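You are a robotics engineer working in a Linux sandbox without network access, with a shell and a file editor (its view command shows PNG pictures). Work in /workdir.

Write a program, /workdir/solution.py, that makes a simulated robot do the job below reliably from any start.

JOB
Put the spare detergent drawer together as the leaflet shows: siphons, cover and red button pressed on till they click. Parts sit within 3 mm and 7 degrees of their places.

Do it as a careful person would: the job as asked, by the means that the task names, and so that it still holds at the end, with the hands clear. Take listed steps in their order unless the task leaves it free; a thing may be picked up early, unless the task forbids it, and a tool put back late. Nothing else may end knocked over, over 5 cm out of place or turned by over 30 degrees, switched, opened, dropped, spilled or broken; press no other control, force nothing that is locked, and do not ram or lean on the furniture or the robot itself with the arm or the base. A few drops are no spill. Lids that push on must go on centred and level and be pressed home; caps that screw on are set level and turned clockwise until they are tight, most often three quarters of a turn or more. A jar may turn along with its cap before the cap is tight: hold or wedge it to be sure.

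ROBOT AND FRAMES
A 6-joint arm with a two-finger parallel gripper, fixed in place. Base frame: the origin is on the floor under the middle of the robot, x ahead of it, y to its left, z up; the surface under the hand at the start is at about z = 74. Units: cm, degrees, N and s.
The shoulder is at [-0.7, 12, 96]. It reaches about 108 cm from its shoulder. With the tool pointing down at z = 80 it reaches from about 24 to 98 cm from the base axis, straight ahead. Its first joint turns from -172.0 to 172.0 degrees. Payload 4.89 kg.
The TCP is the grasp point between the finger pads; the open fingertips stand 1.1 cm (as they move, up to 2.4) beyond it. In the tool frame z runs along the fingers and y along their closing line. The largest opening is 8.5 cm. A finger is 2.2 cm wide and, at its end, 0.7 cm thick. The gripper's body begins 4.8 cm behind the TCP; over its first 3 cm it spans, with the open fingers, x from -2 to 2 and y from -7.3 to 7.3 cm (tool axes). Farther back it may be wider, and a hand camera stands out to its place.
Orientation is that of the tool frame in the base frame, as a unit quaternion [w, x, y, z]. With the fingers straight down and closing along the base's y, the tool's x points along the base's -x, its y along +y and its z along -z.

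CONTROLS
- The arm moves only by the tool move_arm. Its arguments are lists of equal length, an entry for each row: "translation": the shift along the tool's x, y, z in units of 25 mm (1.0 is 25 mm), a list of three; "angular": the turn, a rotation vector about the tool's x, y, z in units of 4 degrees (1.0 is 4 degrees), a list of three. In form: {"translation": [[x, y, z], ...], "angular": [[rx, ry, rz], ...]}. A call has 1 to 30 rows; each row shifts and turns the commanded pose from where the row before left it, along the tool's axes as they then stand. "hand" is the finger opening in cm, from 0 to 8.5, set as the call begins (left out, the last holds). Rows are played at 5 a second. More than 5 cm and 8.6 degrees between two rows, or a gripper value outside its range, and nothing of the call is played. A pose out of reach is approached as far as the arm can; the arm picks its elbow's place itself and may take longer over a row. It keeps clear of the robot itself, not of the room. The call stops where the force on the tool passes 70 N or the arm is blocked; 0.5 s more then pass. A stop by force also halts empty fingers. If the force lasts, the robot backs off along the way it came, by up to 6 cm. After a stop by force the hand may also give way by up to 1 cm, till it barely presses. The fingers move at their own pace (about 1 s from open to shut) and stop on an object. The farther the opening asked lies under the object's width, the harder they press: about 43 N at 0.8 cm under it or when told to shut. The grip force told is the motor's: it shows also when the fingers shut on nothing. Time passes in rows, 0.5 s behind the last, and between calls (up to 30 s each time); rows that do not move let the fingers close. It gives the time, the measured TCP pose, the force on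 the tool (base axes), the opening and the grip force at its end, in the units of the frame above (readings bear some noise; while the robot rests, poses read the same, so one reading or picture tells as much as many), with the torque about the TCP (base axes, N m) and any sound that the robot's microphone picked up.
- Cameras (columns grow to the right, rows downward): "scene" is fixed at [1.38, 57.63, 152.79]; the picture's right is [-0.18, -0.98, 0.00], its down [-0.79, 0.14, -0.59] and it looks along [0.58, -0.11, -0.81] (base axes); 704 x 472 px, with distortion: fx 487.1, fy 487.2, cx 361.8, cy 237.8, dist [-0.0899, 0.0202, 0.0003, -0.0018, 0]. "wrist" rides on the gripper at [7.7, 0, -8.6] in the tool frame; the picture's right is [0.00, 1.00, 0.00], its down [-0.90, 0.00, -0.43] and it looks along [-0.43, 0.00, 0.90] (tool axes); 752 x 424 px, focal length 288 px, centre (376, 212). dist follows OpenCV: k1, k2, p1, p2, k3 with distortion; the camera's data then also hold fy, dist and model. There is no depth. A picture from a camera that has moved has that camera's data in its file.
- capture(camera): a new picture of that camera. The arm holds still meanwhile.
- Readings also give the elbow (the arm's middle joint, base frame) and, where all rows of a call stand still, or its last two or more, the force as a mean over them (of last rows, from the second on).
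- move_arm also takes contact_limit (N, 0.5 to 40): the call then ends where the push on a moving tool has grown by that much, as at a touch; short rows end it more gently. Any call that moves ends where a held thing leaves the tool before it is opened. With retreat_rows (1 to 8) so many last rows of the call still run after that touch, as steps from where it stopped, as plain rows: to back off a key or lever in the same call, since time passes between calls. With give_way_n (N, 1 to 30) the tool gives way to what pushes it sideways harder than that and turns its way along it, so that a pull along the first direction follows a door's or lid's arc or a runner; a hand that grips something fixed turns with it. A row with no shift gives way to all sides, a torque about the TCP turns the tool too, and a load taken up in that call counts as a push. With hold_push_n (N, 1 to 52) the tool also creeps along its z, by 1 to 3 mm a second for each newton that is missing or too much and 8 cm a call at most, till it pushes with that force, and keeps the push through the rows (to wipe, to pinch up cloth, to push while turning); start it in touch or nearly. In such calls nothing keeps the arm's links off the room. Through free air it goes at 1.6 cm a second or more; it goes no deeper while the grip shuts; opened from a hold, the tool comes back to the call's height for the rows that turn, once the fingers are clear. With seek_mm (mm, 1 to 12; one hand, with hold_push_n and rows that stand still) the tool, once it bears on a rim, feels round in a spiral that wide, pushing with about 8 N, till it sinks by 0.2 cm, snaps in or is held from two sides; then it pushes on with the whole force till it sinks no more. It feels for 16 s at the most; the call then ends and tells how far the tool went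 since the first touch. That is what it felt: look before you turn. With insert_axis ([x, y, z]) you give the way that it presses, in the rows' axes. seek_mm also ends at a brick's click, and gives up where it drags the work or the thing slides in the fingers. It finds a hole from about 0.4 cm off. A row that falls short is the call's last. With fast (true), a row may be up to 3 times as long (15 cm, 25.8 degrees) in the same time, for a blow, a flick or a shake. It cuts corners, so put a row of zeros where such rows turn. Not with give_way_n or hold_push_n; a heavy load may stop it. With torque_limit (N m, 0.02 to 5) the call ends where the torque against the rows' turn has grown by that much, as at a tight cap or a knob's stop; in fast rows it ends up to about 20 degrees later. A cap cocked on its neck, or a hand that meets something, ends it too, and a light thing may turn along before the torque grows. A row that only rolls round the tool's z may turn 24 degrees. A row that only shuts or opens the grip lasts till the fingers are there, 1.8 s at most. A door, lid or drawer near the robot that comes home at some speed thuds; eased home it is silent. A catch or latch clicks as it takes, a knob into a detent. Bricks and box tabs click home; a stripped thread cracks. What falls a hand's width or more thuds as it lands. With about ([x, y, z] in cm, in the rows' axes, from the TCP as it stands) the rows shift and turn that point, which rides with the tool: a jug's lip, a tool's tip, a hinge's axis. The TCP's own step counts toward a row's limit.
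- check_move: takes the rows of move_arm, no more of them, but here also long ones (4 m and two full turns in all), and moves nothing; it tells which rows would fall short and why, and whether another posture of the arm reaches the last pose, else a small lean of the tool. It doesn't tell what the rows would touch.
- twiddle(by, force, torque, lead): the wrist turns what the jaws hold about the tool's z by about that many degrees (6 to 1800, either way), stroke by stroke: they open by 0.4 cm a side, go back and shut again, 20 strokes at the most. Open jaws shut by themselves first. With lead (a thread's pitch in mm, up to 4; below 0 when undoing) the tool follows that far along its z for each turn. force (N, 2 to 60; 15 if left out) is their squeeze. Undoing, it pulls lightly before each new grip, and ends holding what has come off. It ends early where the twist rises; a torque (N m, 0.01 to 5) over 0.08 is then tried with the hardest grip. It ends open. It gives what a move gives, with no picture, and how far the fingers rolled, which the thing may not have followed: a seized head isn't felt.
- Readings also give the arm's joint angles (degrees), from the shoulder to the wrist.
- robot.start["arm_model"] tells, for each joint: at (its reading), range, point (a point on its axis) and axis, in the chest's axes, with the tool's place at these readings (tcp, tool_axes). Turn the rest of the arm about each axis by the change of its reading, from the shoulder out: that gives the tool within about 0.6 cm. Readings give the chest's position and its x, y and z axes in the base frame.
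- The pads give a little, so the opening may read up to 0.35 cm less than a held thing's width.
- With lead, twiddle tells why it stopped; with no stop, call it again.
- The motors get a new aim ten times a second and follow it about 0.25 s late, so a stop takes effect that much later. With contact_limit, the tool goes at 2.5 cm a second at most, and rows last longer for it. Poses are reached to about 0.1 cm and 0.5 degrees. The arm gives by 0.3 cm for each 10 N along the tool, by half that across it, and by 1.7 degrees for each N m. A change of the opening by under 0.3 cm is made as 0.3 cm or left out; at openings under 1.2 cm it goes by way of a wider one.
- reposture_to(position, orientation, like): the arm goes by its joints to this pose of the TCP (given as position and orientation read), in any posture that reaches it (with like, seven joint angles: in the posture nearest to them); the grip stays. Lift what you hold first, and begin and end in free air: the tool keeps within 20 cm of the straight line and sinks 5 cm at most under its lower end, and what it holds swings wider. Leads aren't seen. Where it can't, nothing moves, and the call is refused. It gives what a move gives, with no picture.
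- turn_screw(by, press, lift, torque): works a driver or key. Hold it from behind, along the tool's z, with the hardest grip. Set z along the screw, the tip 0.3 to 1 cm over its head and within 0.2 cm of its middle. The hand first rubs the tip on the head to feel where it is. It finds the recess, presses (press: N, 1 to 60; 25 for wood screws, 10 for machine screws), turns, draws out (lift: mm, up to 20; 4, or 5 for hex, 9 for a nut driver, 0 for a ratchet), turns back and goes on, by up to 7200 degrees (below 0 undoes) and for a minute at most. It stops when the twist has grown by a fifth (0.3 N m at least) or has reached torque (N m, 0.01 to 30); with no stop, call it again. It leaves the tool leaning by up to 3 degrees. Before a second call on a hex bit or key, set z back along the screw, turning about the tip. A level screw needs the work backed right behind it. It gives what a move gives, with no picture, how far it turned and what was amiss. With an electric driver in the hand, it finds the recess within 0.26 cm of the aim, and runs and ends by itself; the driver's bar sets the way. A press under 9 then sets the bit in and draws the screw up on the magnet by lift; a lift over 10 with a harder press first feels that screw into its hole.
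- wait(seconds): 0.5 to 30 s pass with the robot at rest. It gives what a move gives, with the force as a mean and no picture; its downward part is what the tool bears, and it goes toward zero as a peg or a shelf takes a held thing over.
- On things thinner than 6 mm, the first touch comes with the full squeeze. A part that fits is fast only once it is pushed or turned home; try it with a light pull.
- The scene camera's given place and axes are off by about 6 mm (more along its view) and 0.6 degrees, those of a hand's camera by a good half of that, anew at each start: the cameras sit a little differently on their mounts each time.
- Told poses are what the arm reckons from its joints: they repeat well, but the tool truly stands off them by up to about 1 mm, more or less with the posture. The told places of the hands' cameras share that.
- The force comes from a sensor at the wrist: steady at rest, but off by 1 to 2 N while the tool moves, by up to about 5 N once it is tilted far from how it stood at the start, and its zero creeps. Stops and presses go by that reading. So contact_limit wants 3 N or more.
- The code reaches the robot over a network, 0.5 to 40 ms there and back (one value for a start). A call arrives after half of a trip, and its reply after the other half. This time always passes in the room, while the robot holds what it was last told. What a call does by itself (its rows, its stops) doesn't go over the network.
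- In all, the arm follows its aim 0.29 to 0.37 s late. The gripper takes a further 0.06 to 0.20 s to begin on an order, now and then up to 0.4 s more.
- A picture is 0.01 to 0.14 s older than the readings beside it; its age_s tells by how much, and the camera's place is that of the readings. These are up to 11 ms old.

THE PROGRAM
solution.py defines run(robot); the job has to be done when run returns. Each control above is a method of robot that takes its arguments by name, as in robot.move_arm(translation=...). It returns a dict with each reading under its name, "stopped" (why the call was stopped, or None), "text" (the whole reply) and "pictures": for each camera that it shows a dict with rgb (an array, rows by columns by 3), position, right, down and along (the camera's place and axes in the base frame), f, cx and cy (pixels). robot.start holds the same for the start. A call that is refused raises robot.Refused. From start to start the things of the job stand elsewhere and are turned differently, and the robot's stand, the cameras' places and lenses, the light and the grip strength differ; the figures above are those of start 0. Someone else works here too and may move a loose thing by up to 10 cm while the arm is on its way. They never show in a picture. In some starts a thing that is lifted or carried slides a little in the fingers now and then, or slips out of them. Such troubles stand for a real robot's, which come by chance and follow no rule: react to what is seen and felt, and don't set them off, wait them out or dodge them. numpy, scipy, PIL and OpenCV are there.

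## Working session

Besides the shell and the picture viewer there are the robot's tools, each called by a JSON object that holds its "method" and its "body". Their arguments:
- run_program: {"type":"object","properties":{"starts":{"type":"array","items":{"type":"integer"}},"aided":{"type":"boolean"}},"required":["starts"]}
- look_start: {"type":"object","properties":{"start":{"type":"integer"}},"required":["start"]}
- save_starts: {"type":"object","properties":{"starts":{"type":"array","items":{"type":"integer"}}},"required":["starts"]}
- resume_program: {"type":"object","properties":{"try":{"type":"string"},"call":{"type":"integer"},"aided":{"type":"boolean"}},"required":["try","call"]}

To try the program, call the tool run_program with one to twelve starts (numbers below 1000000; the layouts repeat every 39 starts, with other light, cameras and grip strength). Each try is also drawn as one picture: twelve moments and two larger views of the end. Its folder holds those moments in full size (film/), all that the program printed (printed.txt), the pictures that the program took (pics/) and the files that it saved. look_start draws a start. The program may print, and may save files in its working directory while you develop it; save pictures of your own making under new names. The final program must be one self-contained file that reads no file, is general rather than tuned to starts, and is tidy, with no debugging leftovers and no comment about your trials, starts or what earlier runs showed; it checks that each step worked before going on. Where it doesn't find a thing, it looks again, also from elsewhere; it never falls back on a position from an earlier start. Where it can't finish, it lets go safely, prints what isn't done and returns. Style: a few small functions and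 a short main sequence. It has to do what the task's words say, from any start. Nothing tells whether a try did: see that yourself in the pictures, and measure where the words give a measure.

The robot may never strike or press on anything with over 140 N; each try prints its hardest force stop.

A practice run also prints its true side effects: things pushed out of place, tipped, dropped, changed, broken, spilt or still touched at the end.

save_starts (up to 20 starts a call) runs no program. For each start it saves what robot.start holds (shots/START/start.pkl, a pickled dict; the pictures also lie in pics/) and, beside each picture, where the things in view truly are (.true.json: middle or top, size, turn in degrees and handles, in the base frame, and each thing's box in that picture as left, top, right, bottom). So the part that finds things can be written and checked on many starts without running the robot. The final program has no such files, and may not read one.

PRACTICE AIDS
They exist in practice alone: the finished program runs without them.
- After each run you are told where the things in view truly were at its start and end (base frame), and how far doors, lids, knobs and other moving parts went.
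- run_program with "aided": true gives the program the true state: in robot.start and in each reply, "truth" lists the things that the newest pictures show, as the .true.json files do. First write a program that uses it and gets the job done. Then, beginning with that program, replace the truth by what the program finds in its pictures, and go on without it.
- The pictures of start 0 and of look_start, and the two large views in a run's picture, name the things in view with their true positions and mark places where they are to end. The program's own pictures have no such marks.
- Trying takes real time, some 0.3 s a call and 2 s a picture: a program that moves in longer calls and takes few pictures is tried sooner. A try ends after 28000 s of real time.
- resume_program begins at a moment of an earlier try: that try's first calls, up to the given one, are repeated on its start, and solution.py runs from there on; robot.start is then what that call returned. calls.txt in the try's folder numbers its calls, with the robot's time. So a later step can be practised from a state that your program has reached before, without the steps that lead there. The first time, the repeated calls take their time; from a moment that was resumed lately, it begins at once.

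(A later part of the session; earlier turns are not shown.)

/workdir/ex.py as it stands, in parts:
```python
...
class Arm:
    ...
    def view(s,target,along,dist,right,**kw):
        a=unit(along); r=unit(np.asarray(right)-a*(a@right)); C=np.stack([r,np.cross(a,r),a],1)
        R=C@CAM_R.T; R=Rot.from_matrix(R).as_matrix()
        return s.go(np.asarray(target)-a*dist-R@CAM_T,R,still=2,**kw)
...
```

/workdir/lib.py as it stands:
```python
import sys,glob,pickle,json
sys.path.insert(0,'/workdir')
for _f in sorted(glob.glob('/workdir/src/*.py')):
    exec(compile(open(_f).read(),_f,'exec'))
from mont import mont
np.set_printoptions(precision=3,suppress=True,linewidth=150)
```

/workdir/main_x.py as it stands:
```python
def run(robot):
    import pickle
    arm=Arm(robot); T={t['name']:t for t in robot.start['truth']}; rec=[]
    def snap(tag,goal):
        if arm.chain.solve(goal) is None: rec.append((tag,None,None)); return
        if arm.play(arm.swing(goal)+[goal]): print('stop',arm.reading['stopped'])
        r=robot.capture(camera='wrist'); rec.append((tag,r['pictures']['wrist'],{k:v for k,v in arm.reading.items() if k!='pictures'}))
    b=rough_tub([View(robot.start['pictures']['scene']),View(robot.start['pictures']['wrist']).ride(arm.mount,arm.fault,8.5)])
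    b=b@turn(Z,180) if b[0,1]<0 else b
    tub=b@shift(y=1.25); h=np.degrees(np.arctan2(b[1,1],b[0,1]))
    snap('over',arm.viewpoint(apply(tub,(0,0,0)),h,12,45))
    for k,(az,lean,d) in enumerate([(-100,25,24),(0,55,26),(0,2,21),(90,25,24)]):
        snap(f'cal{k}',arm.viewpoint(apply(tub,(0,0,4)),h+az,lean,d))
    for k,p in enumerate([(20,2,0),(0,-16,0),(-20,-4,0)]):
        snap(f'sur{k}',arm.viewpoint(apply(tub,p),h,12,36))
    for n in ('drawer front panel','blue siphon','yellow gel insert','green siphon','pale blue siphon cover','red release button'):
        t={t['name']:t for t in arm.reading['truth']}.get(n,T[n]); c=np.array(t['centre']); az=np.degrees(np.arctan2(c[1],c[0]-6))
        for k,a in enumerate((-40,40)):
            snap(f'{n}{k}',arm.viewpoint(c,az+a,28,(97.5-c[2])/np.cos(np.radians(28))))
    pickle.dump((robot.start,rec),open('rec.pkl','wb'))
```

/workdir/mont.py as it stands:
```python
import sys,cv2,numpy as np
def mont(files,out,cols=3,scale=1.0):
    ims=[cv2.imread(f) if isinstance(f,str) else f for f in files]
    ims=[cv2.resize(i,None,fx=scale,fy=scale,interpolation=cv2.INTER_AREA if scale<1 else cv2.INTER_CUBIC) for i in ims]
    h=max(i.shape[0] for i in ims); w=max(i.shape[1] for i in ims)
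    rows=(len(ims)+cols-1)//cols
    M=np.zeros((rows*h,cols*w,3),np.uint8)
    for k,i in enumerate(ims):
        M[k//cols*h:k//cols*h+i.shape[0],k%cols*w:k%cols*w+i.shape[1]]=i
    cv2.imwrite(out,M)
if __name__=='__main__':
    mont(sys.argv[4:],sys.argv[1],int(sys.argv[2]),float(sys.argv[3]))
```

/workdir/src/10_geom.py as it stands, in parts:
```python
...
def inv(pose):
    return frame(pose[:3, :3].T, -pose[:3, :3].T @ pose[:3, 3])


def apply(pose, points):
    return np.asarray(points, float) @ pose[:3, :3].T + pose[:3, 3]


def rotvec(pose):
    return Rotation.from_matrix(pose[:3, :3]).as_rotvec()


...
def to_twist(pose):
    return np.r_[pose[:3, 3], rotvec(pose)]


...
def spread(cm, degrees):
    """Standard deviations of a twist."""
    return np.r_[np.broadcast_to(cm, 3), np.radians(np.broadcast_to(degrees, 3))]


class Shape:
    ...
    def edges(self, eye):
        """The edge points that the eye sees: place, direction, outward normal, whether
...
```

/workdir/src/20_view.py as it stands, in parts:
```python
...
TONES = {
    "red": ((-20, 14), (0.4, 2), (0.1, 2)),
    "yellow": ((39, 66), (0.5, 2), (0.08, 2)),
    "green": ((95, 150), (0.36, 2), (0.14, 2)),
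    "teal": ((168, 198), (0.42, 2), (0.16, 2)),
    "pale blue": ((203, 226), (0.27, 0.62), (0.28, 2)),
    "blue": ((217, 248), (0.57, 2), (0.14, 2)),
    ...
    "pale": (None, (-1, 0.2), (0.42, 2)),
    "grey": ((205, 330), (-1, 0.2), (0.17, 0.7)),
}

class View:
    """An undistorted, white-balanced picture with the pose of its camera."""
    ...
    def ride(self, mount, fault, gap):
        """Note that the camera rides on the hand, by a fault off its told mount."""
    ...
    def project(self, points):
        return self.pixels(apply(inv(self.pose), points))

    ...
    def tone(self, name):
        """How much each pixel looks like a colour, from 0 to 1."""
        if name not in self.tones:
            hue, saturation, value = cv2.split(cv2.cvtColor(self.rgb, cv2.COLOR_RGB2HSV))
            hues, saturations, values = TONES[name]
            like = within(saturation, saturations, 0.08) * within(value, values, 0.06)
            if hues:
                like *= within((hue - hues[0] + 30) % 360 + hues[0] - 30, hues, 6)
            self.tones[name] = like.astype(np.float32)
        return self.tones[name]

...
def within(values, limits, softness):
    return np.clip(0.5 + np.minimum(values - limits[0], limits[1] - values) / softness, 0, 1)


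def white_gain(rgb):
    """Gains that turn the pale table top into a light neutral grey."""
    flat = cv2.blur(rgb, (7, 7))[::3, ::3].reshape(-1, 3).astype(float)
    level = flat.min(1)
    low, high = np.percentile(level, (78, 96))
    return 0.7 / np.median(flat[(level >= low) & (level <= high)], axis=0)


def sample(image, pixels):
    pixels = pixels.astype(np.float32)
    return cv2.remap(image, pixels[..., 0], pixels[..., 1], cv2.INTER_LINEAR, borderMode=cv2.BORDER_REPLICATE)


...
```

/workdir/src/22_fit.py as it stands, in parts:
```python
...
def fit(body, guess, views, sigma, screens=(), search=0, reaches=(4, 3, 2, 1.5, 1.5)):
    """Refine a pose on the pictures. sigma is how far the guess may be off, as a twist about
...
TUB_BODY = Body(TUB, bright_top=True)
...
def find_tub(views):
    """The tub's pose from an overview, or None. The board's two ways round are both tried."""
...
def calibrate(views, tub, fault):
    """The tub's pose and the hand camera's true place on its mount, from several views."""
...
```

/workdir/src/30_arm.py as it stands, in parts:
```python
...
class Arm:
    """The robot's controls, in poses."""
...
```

```bash
cd /workdir && cat >> lib.py <<'E'

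class Fake:
    def __init__(s,st): s.start=st
def load(s):
    d=sorted(glob.glob(f'/workdir/runs/*_start{s}/rec.pkl'))[-1]
    st,rec=pickle.load(open(d,'rb')); arm=Arm(Fake(st)); V={}; T={t['name']:t for t in st['truth']}
    for tag,p,r in rec:
        if p is None: continue
        V[tag]=View(p,arm.gain).ride(arm.mount,arm.fault,r['finger_gap'])
        if arm.gain is None: arm.gain=V[tag].gain
        T.update({t['name']:t for t in r['truth']})
    return st,arm,V,T
def draw(view,items,k=2,crop=None):
    im=np.clip(view.rgb[...,::-1]*255,0,255).astype(np.uint8); im=cv2.resize(im,None,fx=k,fy=k,interpolation=cv2.INTER_CUBIC); allp=[]
    for n,(shape,pose) in enumerate(items):
        pts=shape.edges(apply(inv(pose),view.pose[:3,3]))[0]; px=(view.project(apply(pose,pts))+0.5)*k-0.5; allp.append(px)
        for p in np.clip(px,-1e4,1e4): cv2.circle(im,(int(p[0]*8),int(p[1]*8)),6,[(0,0,255),(0,255,0),(255,0,255),(0,255,255)][n%4],-1,cv2.LINE_AA,3)
    if crop:
        c=np.vstack(allp[:1]).mean(0) if len(allp[0]) else np.array([0,0]); im=cv2.getRectSubPix(im,(crop,crop),tuple(float(x) for x in c))
    return im
S14=[0,1,2,3,4,5,7,8,9,11,14,16,18,21]
E
cat > t7.py <<'E'
from lib import *
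import time
out={}
for s in S14:
    st,arm,V,T=load(s); t0=time.time()
    tub=find_tub([V['over']]); t1=time.time()
    c=np.array(T['detergent drawer tub']['centre'])
    if tub is None: print(s,'none'); continue
    e0=apply(tub,(0,1.25,2.3))-c
    cal=[V[k] for k in V if k.startswith('cal')]
    tub2,fault,n=calibrate(cal,tub,np.eye(4)); tub2,fault,n=calibrate(cal,tub2,fault)
    res=[]
    for v in [V[k] for k in V if k[:3] in('cal','sur','ove')]:
        v.pose=v.told@fault
        p,sh=fit(TUB_BODY,tub2,[v],spread(.2,.3)); res.append('%.2f/%.2f'%(np.linalg.norm(apply(p,(0,0,4.6))-apply(tub2,(0,0,4.6))),sh))
    print(s,e0.round(1),(apply(tub2,(0,1.25,2.3))-c).round(2),np.degrees(rotvec(tub2)).round(2),'F',to_twist(fault)[:3].round(2),np.degrees(to_twist(fault)[3:]).round(2),n,' '.join(res),'%.1f %.1f'%(t1-t0,time.time()-t1))
    out[s]=(tub2,fault)
pickle.dump(out,open('tmp/cal.pkl','wb'))
E
python t7.py
```

```text
0 [0.4 0.5 0.3] [-0.01  0.05  0.18] [  0.01   0.   -44.78] F [ 0.04 -0.2   0.02] [ 0.47 -0.07 -0.08] 4 0.06/0.92 0.02/0.86 0.01/0.91 0.02/0.90 0.02/0.86 0.12/0.92 0.14/0.93 0.08/0.92 0.2 0.6
1 [ 0.5  0.3 -1. ] [-0.01 -0.03  0.14] [ -0.02  -0.01 -44.95] F [ 0.08 -0.22 -1.12] [ 0.07  0.1  -0.05] 4 0.13/0.74 0.02/0.77 0.01/0.73 0.02/0.82 0.03/0.76 0.12/0.75 0.09/0.70 0.05/0.80 0.2 0.6
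2 [-0.1  0.6  0.5] [-0.03  0.13  0.25] [ -0.01  -0.01 -44.84] F [-0.21 -0.56  0.25] [-0.28 -0.38 -0.14] 4 0.09/0.88 0.02/0.83 0.03/0.88 0.01/0.88 0.02/0.82 0.10/0.85 0.11/0.88 0.06/0.89 0.1 0.6
3 [ 0.1  0.  -0.3] [-0.08 -0.1   0.14] [ -0.02  -0.   -45.08] F [-0.21 -0.28 -0.39] [-0.27  0.3  -0.02] 4 0.09/0.88 0.02/0.82 0.02/0.85 0.02/0.86 0.02/0.81 0.06/0.86 0.10/0.87 0.09/0.87 0.1 0.6
4 [-0.1  0.3  0.3] [-0.04 -0.07  0.17] [ -0.02  -0.02 -44.83] F [-0.2  -0.09 -0.07] [ 0.22 -0.11  0.41] 4 0.13/0.86 0.02/0.79 0.03/0.80 0.01/0.84 0.01/0.77 0.09/0.83 0.04/0.82 0.08/0.84 0.1 0.6
5 [-0.2 -0.1  0.1] [0.05 0.01 0.11] [  0.01   0.   -45.01] F [-0.27  0.15  0.04] [-0.16  0.18  0.02] 4 0.03/0.84 0.01/0.79 0.03/0.83 0.01/0.87 0.01/0.83 0.04/0.83 0.03/0.85 0.10/0.86 0.1 0.6
7 [0.4 0.3 0.6] [ 0.04 -0.04  0.24] [  0.    -0.01 -44.94] F [-0.04 -0.23  0.2 ] [0.41 0.14 0.13] 3 0.02/0.75 0.01/0.77 0.02/0.73 0.01/0.77 0.04/0.81 0.11/0.83 0.1 0.4
8 [-0.  -0.1  0. ] [-0.02 -0.01  0.18] [ -0.01   0.   -44.78] F [ 0.2   0.02 -0.05] [-0.11 -0.06  0.03] 4 0.07/0.90 0.02/0.84 0.04/0.88 0.02/0.87 0.02/0.85 0.15/0.88 0.13/0.89 0.08/0.90 0.1 0.6
9 [-0.2  0.   0.5] [ 0.14 -0.07  0.26] [  0.    -0.04 -44.8 ] F [-0.26  0.08  0.23] [ 0.   -0.03  0.31] 4 0.07/0.87 0.01/0.82 0.01/0.84 0.01/0.86 0.01/0.82 0.11/0.85 0.07/0.86 0.11/0.82 0.1 0.6
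11 [-0.4  0.2 -0.6] [-0.04  0.05  0.16] [  0.     0.02 -45.05] F [-0.29  0.48 -0.64] [ 0.25 -0.05 -0.33] 4 0.07/0.92 0.03/0.86 0.02/0.92 0.00/0.91 0.03/0.88 0.11/0.92 0.11/0.79 0.04/0.92 0.1 0.6
14 [ 0.   0.3 -0.2] [-0.02  0.02  0.17] [ -0.    -0.01 -44.94] F [-0.03 -0.11 -0.31] [-0.05 -0.17 -0.03] 4 0.08/0.80 0.02/0.77 0.02/0.81 0.02/0.83 0.01/0.76 0.09/0.80 0.04/0.81 0.10/0.84 0.1 0.6
16 [ 0.1  0.2 -0.5] [-0.05  0.07  0.15] [  0.01   0.01 -44.9 ] F [-0.07 -0.01 -0.67] [0.11 0.2  0.12] 3 0.09/0.91 0.02/0.83 0.02/0.80 0.02/0.86 0.12/0.76 0.09/0.88 0.1 0.4
18 [-0.  -0.2 -0.3] [-0.01 -0.04  0.15] [ -0.01   0.01 -45.08] F [ 0.02  0.06 -0.33] [-0.09  0.06 -0.27] 3 0.08/0.84 0.02/0.82 0.03/0.84 0.01/0.86 0.06/0.81 0.06/0.88 0.1 0.4
21 [-0.2 -0.1  0.6] [-0.05 -0.    0.19] [ -0.01  -0.02 -44.92] F [-0.21  0.12  0.54] [ 0.13  0.15 -0.13] 4 0.15/0.88 0.04/0.82 0.03/0.88 0.02/0.88 0.02/0.82 0.05/0.87 0.10/0.89 0.09/0.89 0.1 0.6
```

```bash
cd /workdir && cat > t8.py <<'E'
from lib import *
cal=pickle.load(open('tmp/cal.pkl','rb'))
ims=[]
for s in S14[:12]:
    st,arm,V,T=load(s); v=V['sur2']; v.pose=v.told@cal[s][1]
    im=np.clip(v.rgb[...,::-1]*255,0,255).astype(np.uint8)
    v=V['sur1']; v.pose=v.told@cal[s][1]
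    r=cv2.GaussianBlur(v.rgb,(0,0),1.2)+0.02
    ch=np.log(r[...,2]/r[...,0])
    c=np.clip(128+ch*800,0,255).astype(np.uint8)
    im=np.clip(v.rgb[...,::-1]*255,0,255).astype(np.uint8)
    ims+=[im[:300,300:],cv2.cvtColor(c,cv2.COLOR_GRAY2BGR)[:300,300:]]
mont(ims,'tmp/a.png',6,0.68)
E
python t8.py
```

```text
(no output)
```

View /workdir/tmp/a.png

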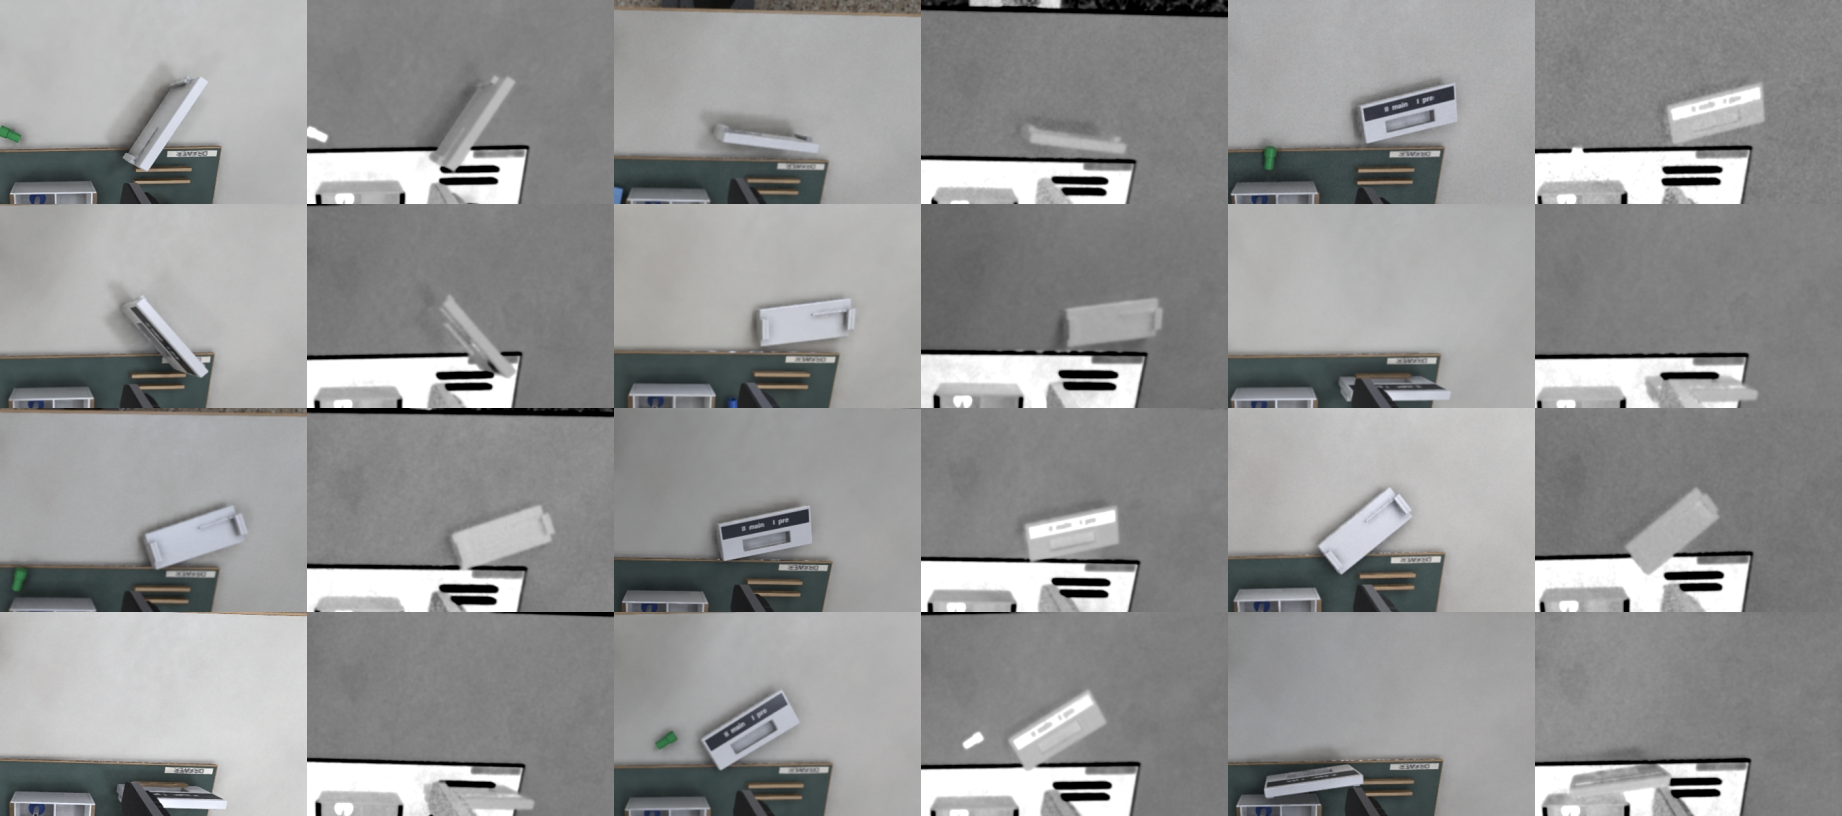

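```bash
cd /workdir && cat > t9.py <<'E'
from lib import *
cal=pickle.load(open('tmp/cal.pkl','rb'))
ims=[]
for s in [2,21,0,1,4,5,7,9,14,3,8,11]:
    st,arm,V,T=load(s)
    for k in (0,1):
        v=V[f'red release button{k}']; v.pose=v.told@cal[s][1]
        c=v.project(np.array([T['red release button']['centre']]))[0]
        im=np.clip(v.rgb[...,::-1]*330,0,255).astype(np.uint8)
        im=cv2.resize(cv2.getRectSubPix(im,(56,56),tuple(map(float,c))),None,fx=4,fy=4,interpolation=cv2.INTER_CUBIC); cv2.putText(im,str(s),(5,20),0,0.7,(255,255,255),2); ims.append(im)
    print(s,[tuple(np.round(np.percentile(V[k].rgb.reshape(-1,3),70,axis=0),2).tolist()) for k in ('sur0','sur1','sur2')], T['red release button'].get('tilt'))
mont(ims,'tmp/a.png',8,1)
E
python t9.py
```

```text
2 [(0.5699999928474426, 0.5699999928474426, 0.5699999928474426), (0.6499999761581421, 0.6499999761581421, 0.6499999761581421), (0.6800000071525574, 0.6800000071525574, 0.6899999976158142)] 90
21 [(0.6000000238418579, 0.6000000238418579, 0.5899999737739563), (0.699999988079071, 0.699999988079071, 0.699999988079071), (0.6700000166893005, 0.6700000166893005, 0.6800000071525574)] 90
0 [(0.7200000286102295, 0.7200000286102295, 0.7200000286102295), (0.7300000190734863, 0.7400000095367432, 0.7300000190734863), (0.6600000262260437, 0.6600000262260437, 0.6600000262260437)] 0
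1 [(0.6100000143051147, 0.6100000143051147, 0.6000000238418579), (0.6600000262260437, 0.6600000262260437, 0.6600000262260437), (0.6299999952316284, 0.6299999952316284, 0.6299999952316284)] 0
4 [(0.6499999761581421, 0.6399999856948853, 0.6299999952316284), (0.6800000071525574, 0.6800000071525574, 0.6600000262260437), (0.6700000166893005, 0.6700000166893005, 0.6600000262260437)] 0
5 [(0.6399999856948853, 0.6499999761581421, 0.6499999761581421), (0.699999988079071, 0.7099999785423279, 0.699999988079071), (0.6499999761581421, 0.6499999761581421, 0.6499999761581421)] 0Traceback (most recent call last):
  File "/workdir/t9.py", line 11, in <module>
    print(s,[tuple(np.round(np.percentile(V[k].rgb.reshape(-1,3),70,axis=0),2).tolist()) for k in ('sur0','sur1','sur2')], T['red release button'].get('tilt'))
                                          ~^^^
KeyError: 'sur0'
```

View /workdir/tmp/a.png

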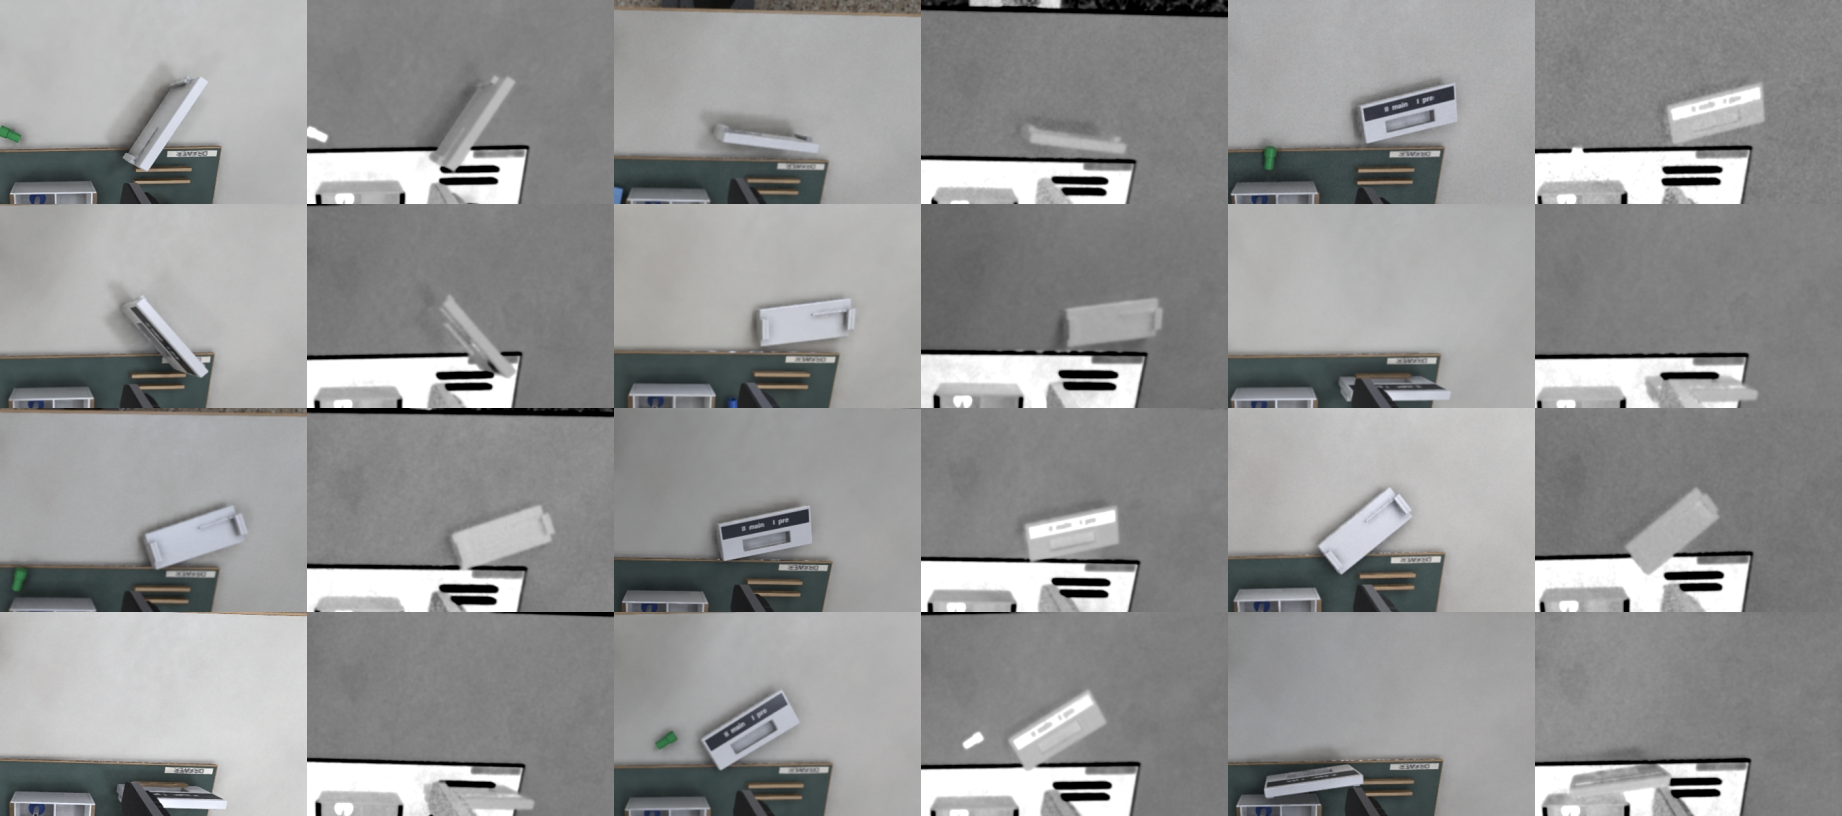

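```bash
cd /workdir && sed -i '/print(s,\[tuple/d' t9.py && python t9.py && echo ok
```

```text
ok
```

View /workdir/tmp/a.png

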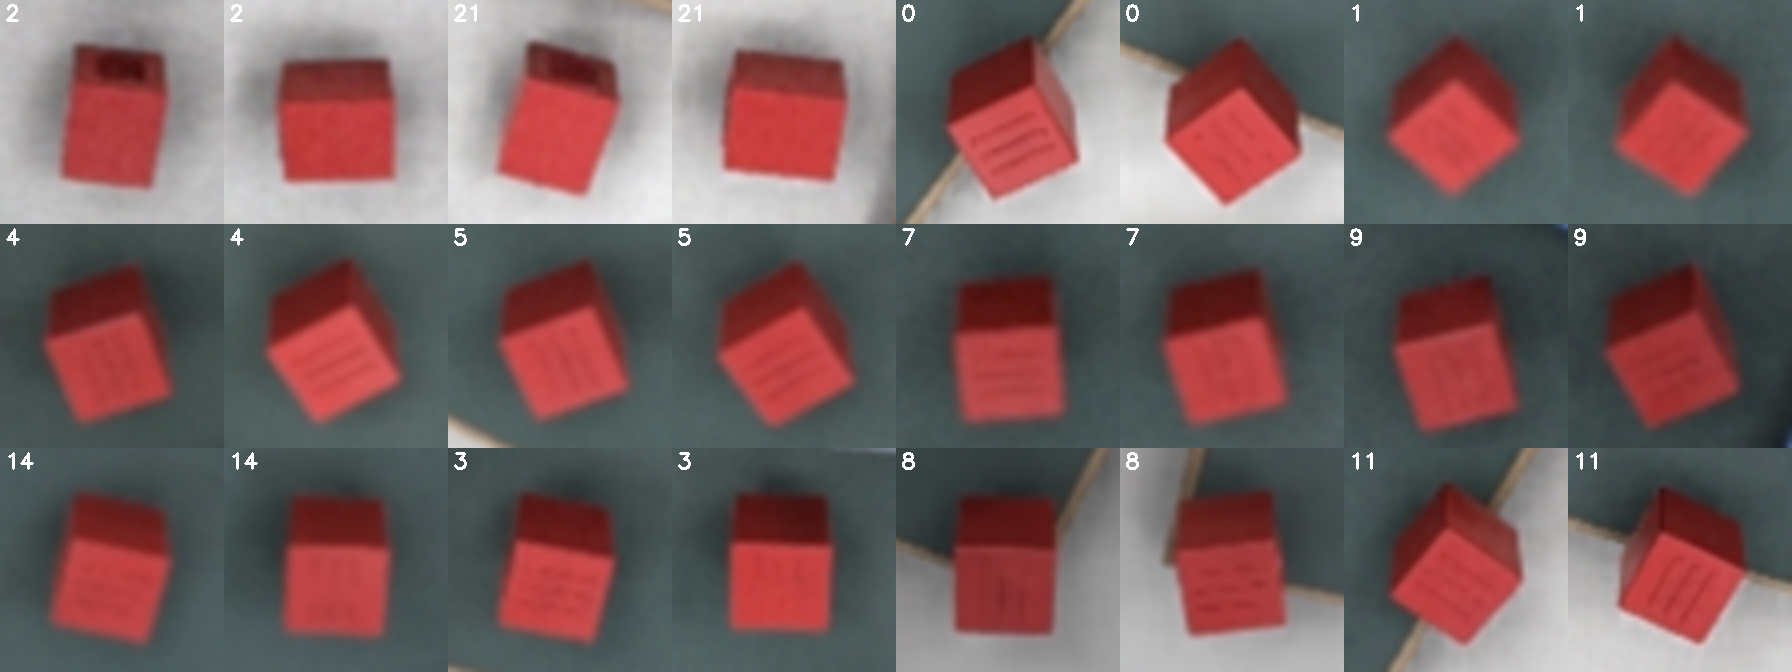

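```bash
cd /workdir && python - <<'E'
import re
s=open('src/20_view.py').read()
s=s.replace('''    "grey": ((205, 330), (-1, 0.2), (0.17, 0.7)),
''','''    "plastic": ((200, 275), (0.05, 0.36), (0.1, 2)),
''')
s=s.replace('''            hue, saturation, value = cv2.split(cv2.cvtColor(self.rgb, cv2.COLOR_RGB2HSV))
            hues, saturations, values = TONES[name]
            like = within(saturation, saturations, 0.08) * within(value, values, 0.06)
''','''            smooth = cv2.GaussianBlur(self.rgb, (0, 0), 1.0 if name == "plastic" else 0.3)
            hue, saturation, value = cv2.split(cv2.cvtColor(smooth, cv2.COLOR_RGB2HSV))
            hues, saturations, values = TONES[name]
            like = within(saturation, saturations, 0.03) * within(value, values, 0.06)
''')
s=s[:s.index('def white_gain')]+'''def white_gain(rgb):
    """Gains that turn the pale table top, the commonest bright colour, into a light neutral grey."""
    flat = cv2.blur(rgb.astype(np.float32), (7, 7))[::4, ::4].reshape(-1, 3) + 1
    flat = flat[flat.min(1) >= 0.7 * np.percentile(flat.min(1), 90)]
    tint = np.log(flat[:, ::2] / flat[:, 1:2])
    trials = tint[::max(1, len(tint) // 100)]
    alike = np.linalg.norm(tint - trials[:, None], axis=2) < 0.02
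    return 0.68 / np.median(flat[alike[alike.sum(1).argmax()]], axis=0)


'''+s[s.index('def sample'):]
open('src/20_view.py','w').write(s)
E
cat > t10.py <<'E'
from lib import *
cols={'red':(0,0,255),'yellow':(0,255,255),'green':(0,255,0),'teal':(255,255,0),'pale blue':(255,180,180),'blue':(255,0,0),'plastic':(255,0,255)}
ims=[]
for s in S14[:12]:
    st,arm,V,T=load(s); v=V['over' if s%2 else 'cal2']
    im=np.repeat(np.clip(v.rgb.mean(2)*150,0,255)[...,None],3,2)
    for n,c in cols.items():
        t=v.tone(n)[...,None]; im=im*(1-t)+t*c
    ims.append(im.astype(np.uint8))
mont(ims,'tmp/a.png',3,0.8)
E
python t10.py && echo ok
```

```text
Traceback (most recent call last):
  File "/workdir/t10.py", line 5, in <module>
    st,arm,V,T=load(s); v=V['over' if s%2 else 'cal2']
                          ~^^^^^^^^^^^^^^^^^^^^^^^^^^^
KeyError: 'cal2'
```

```bash
cd /workdir && sed -i "s/v=V\['over' if s%2 else 'cal2'\]/v=V['over' if s%2 or 'cal2' not in V else 'cal2']/" t10.py && python t10.py && echo ok
```

```text
ok
```

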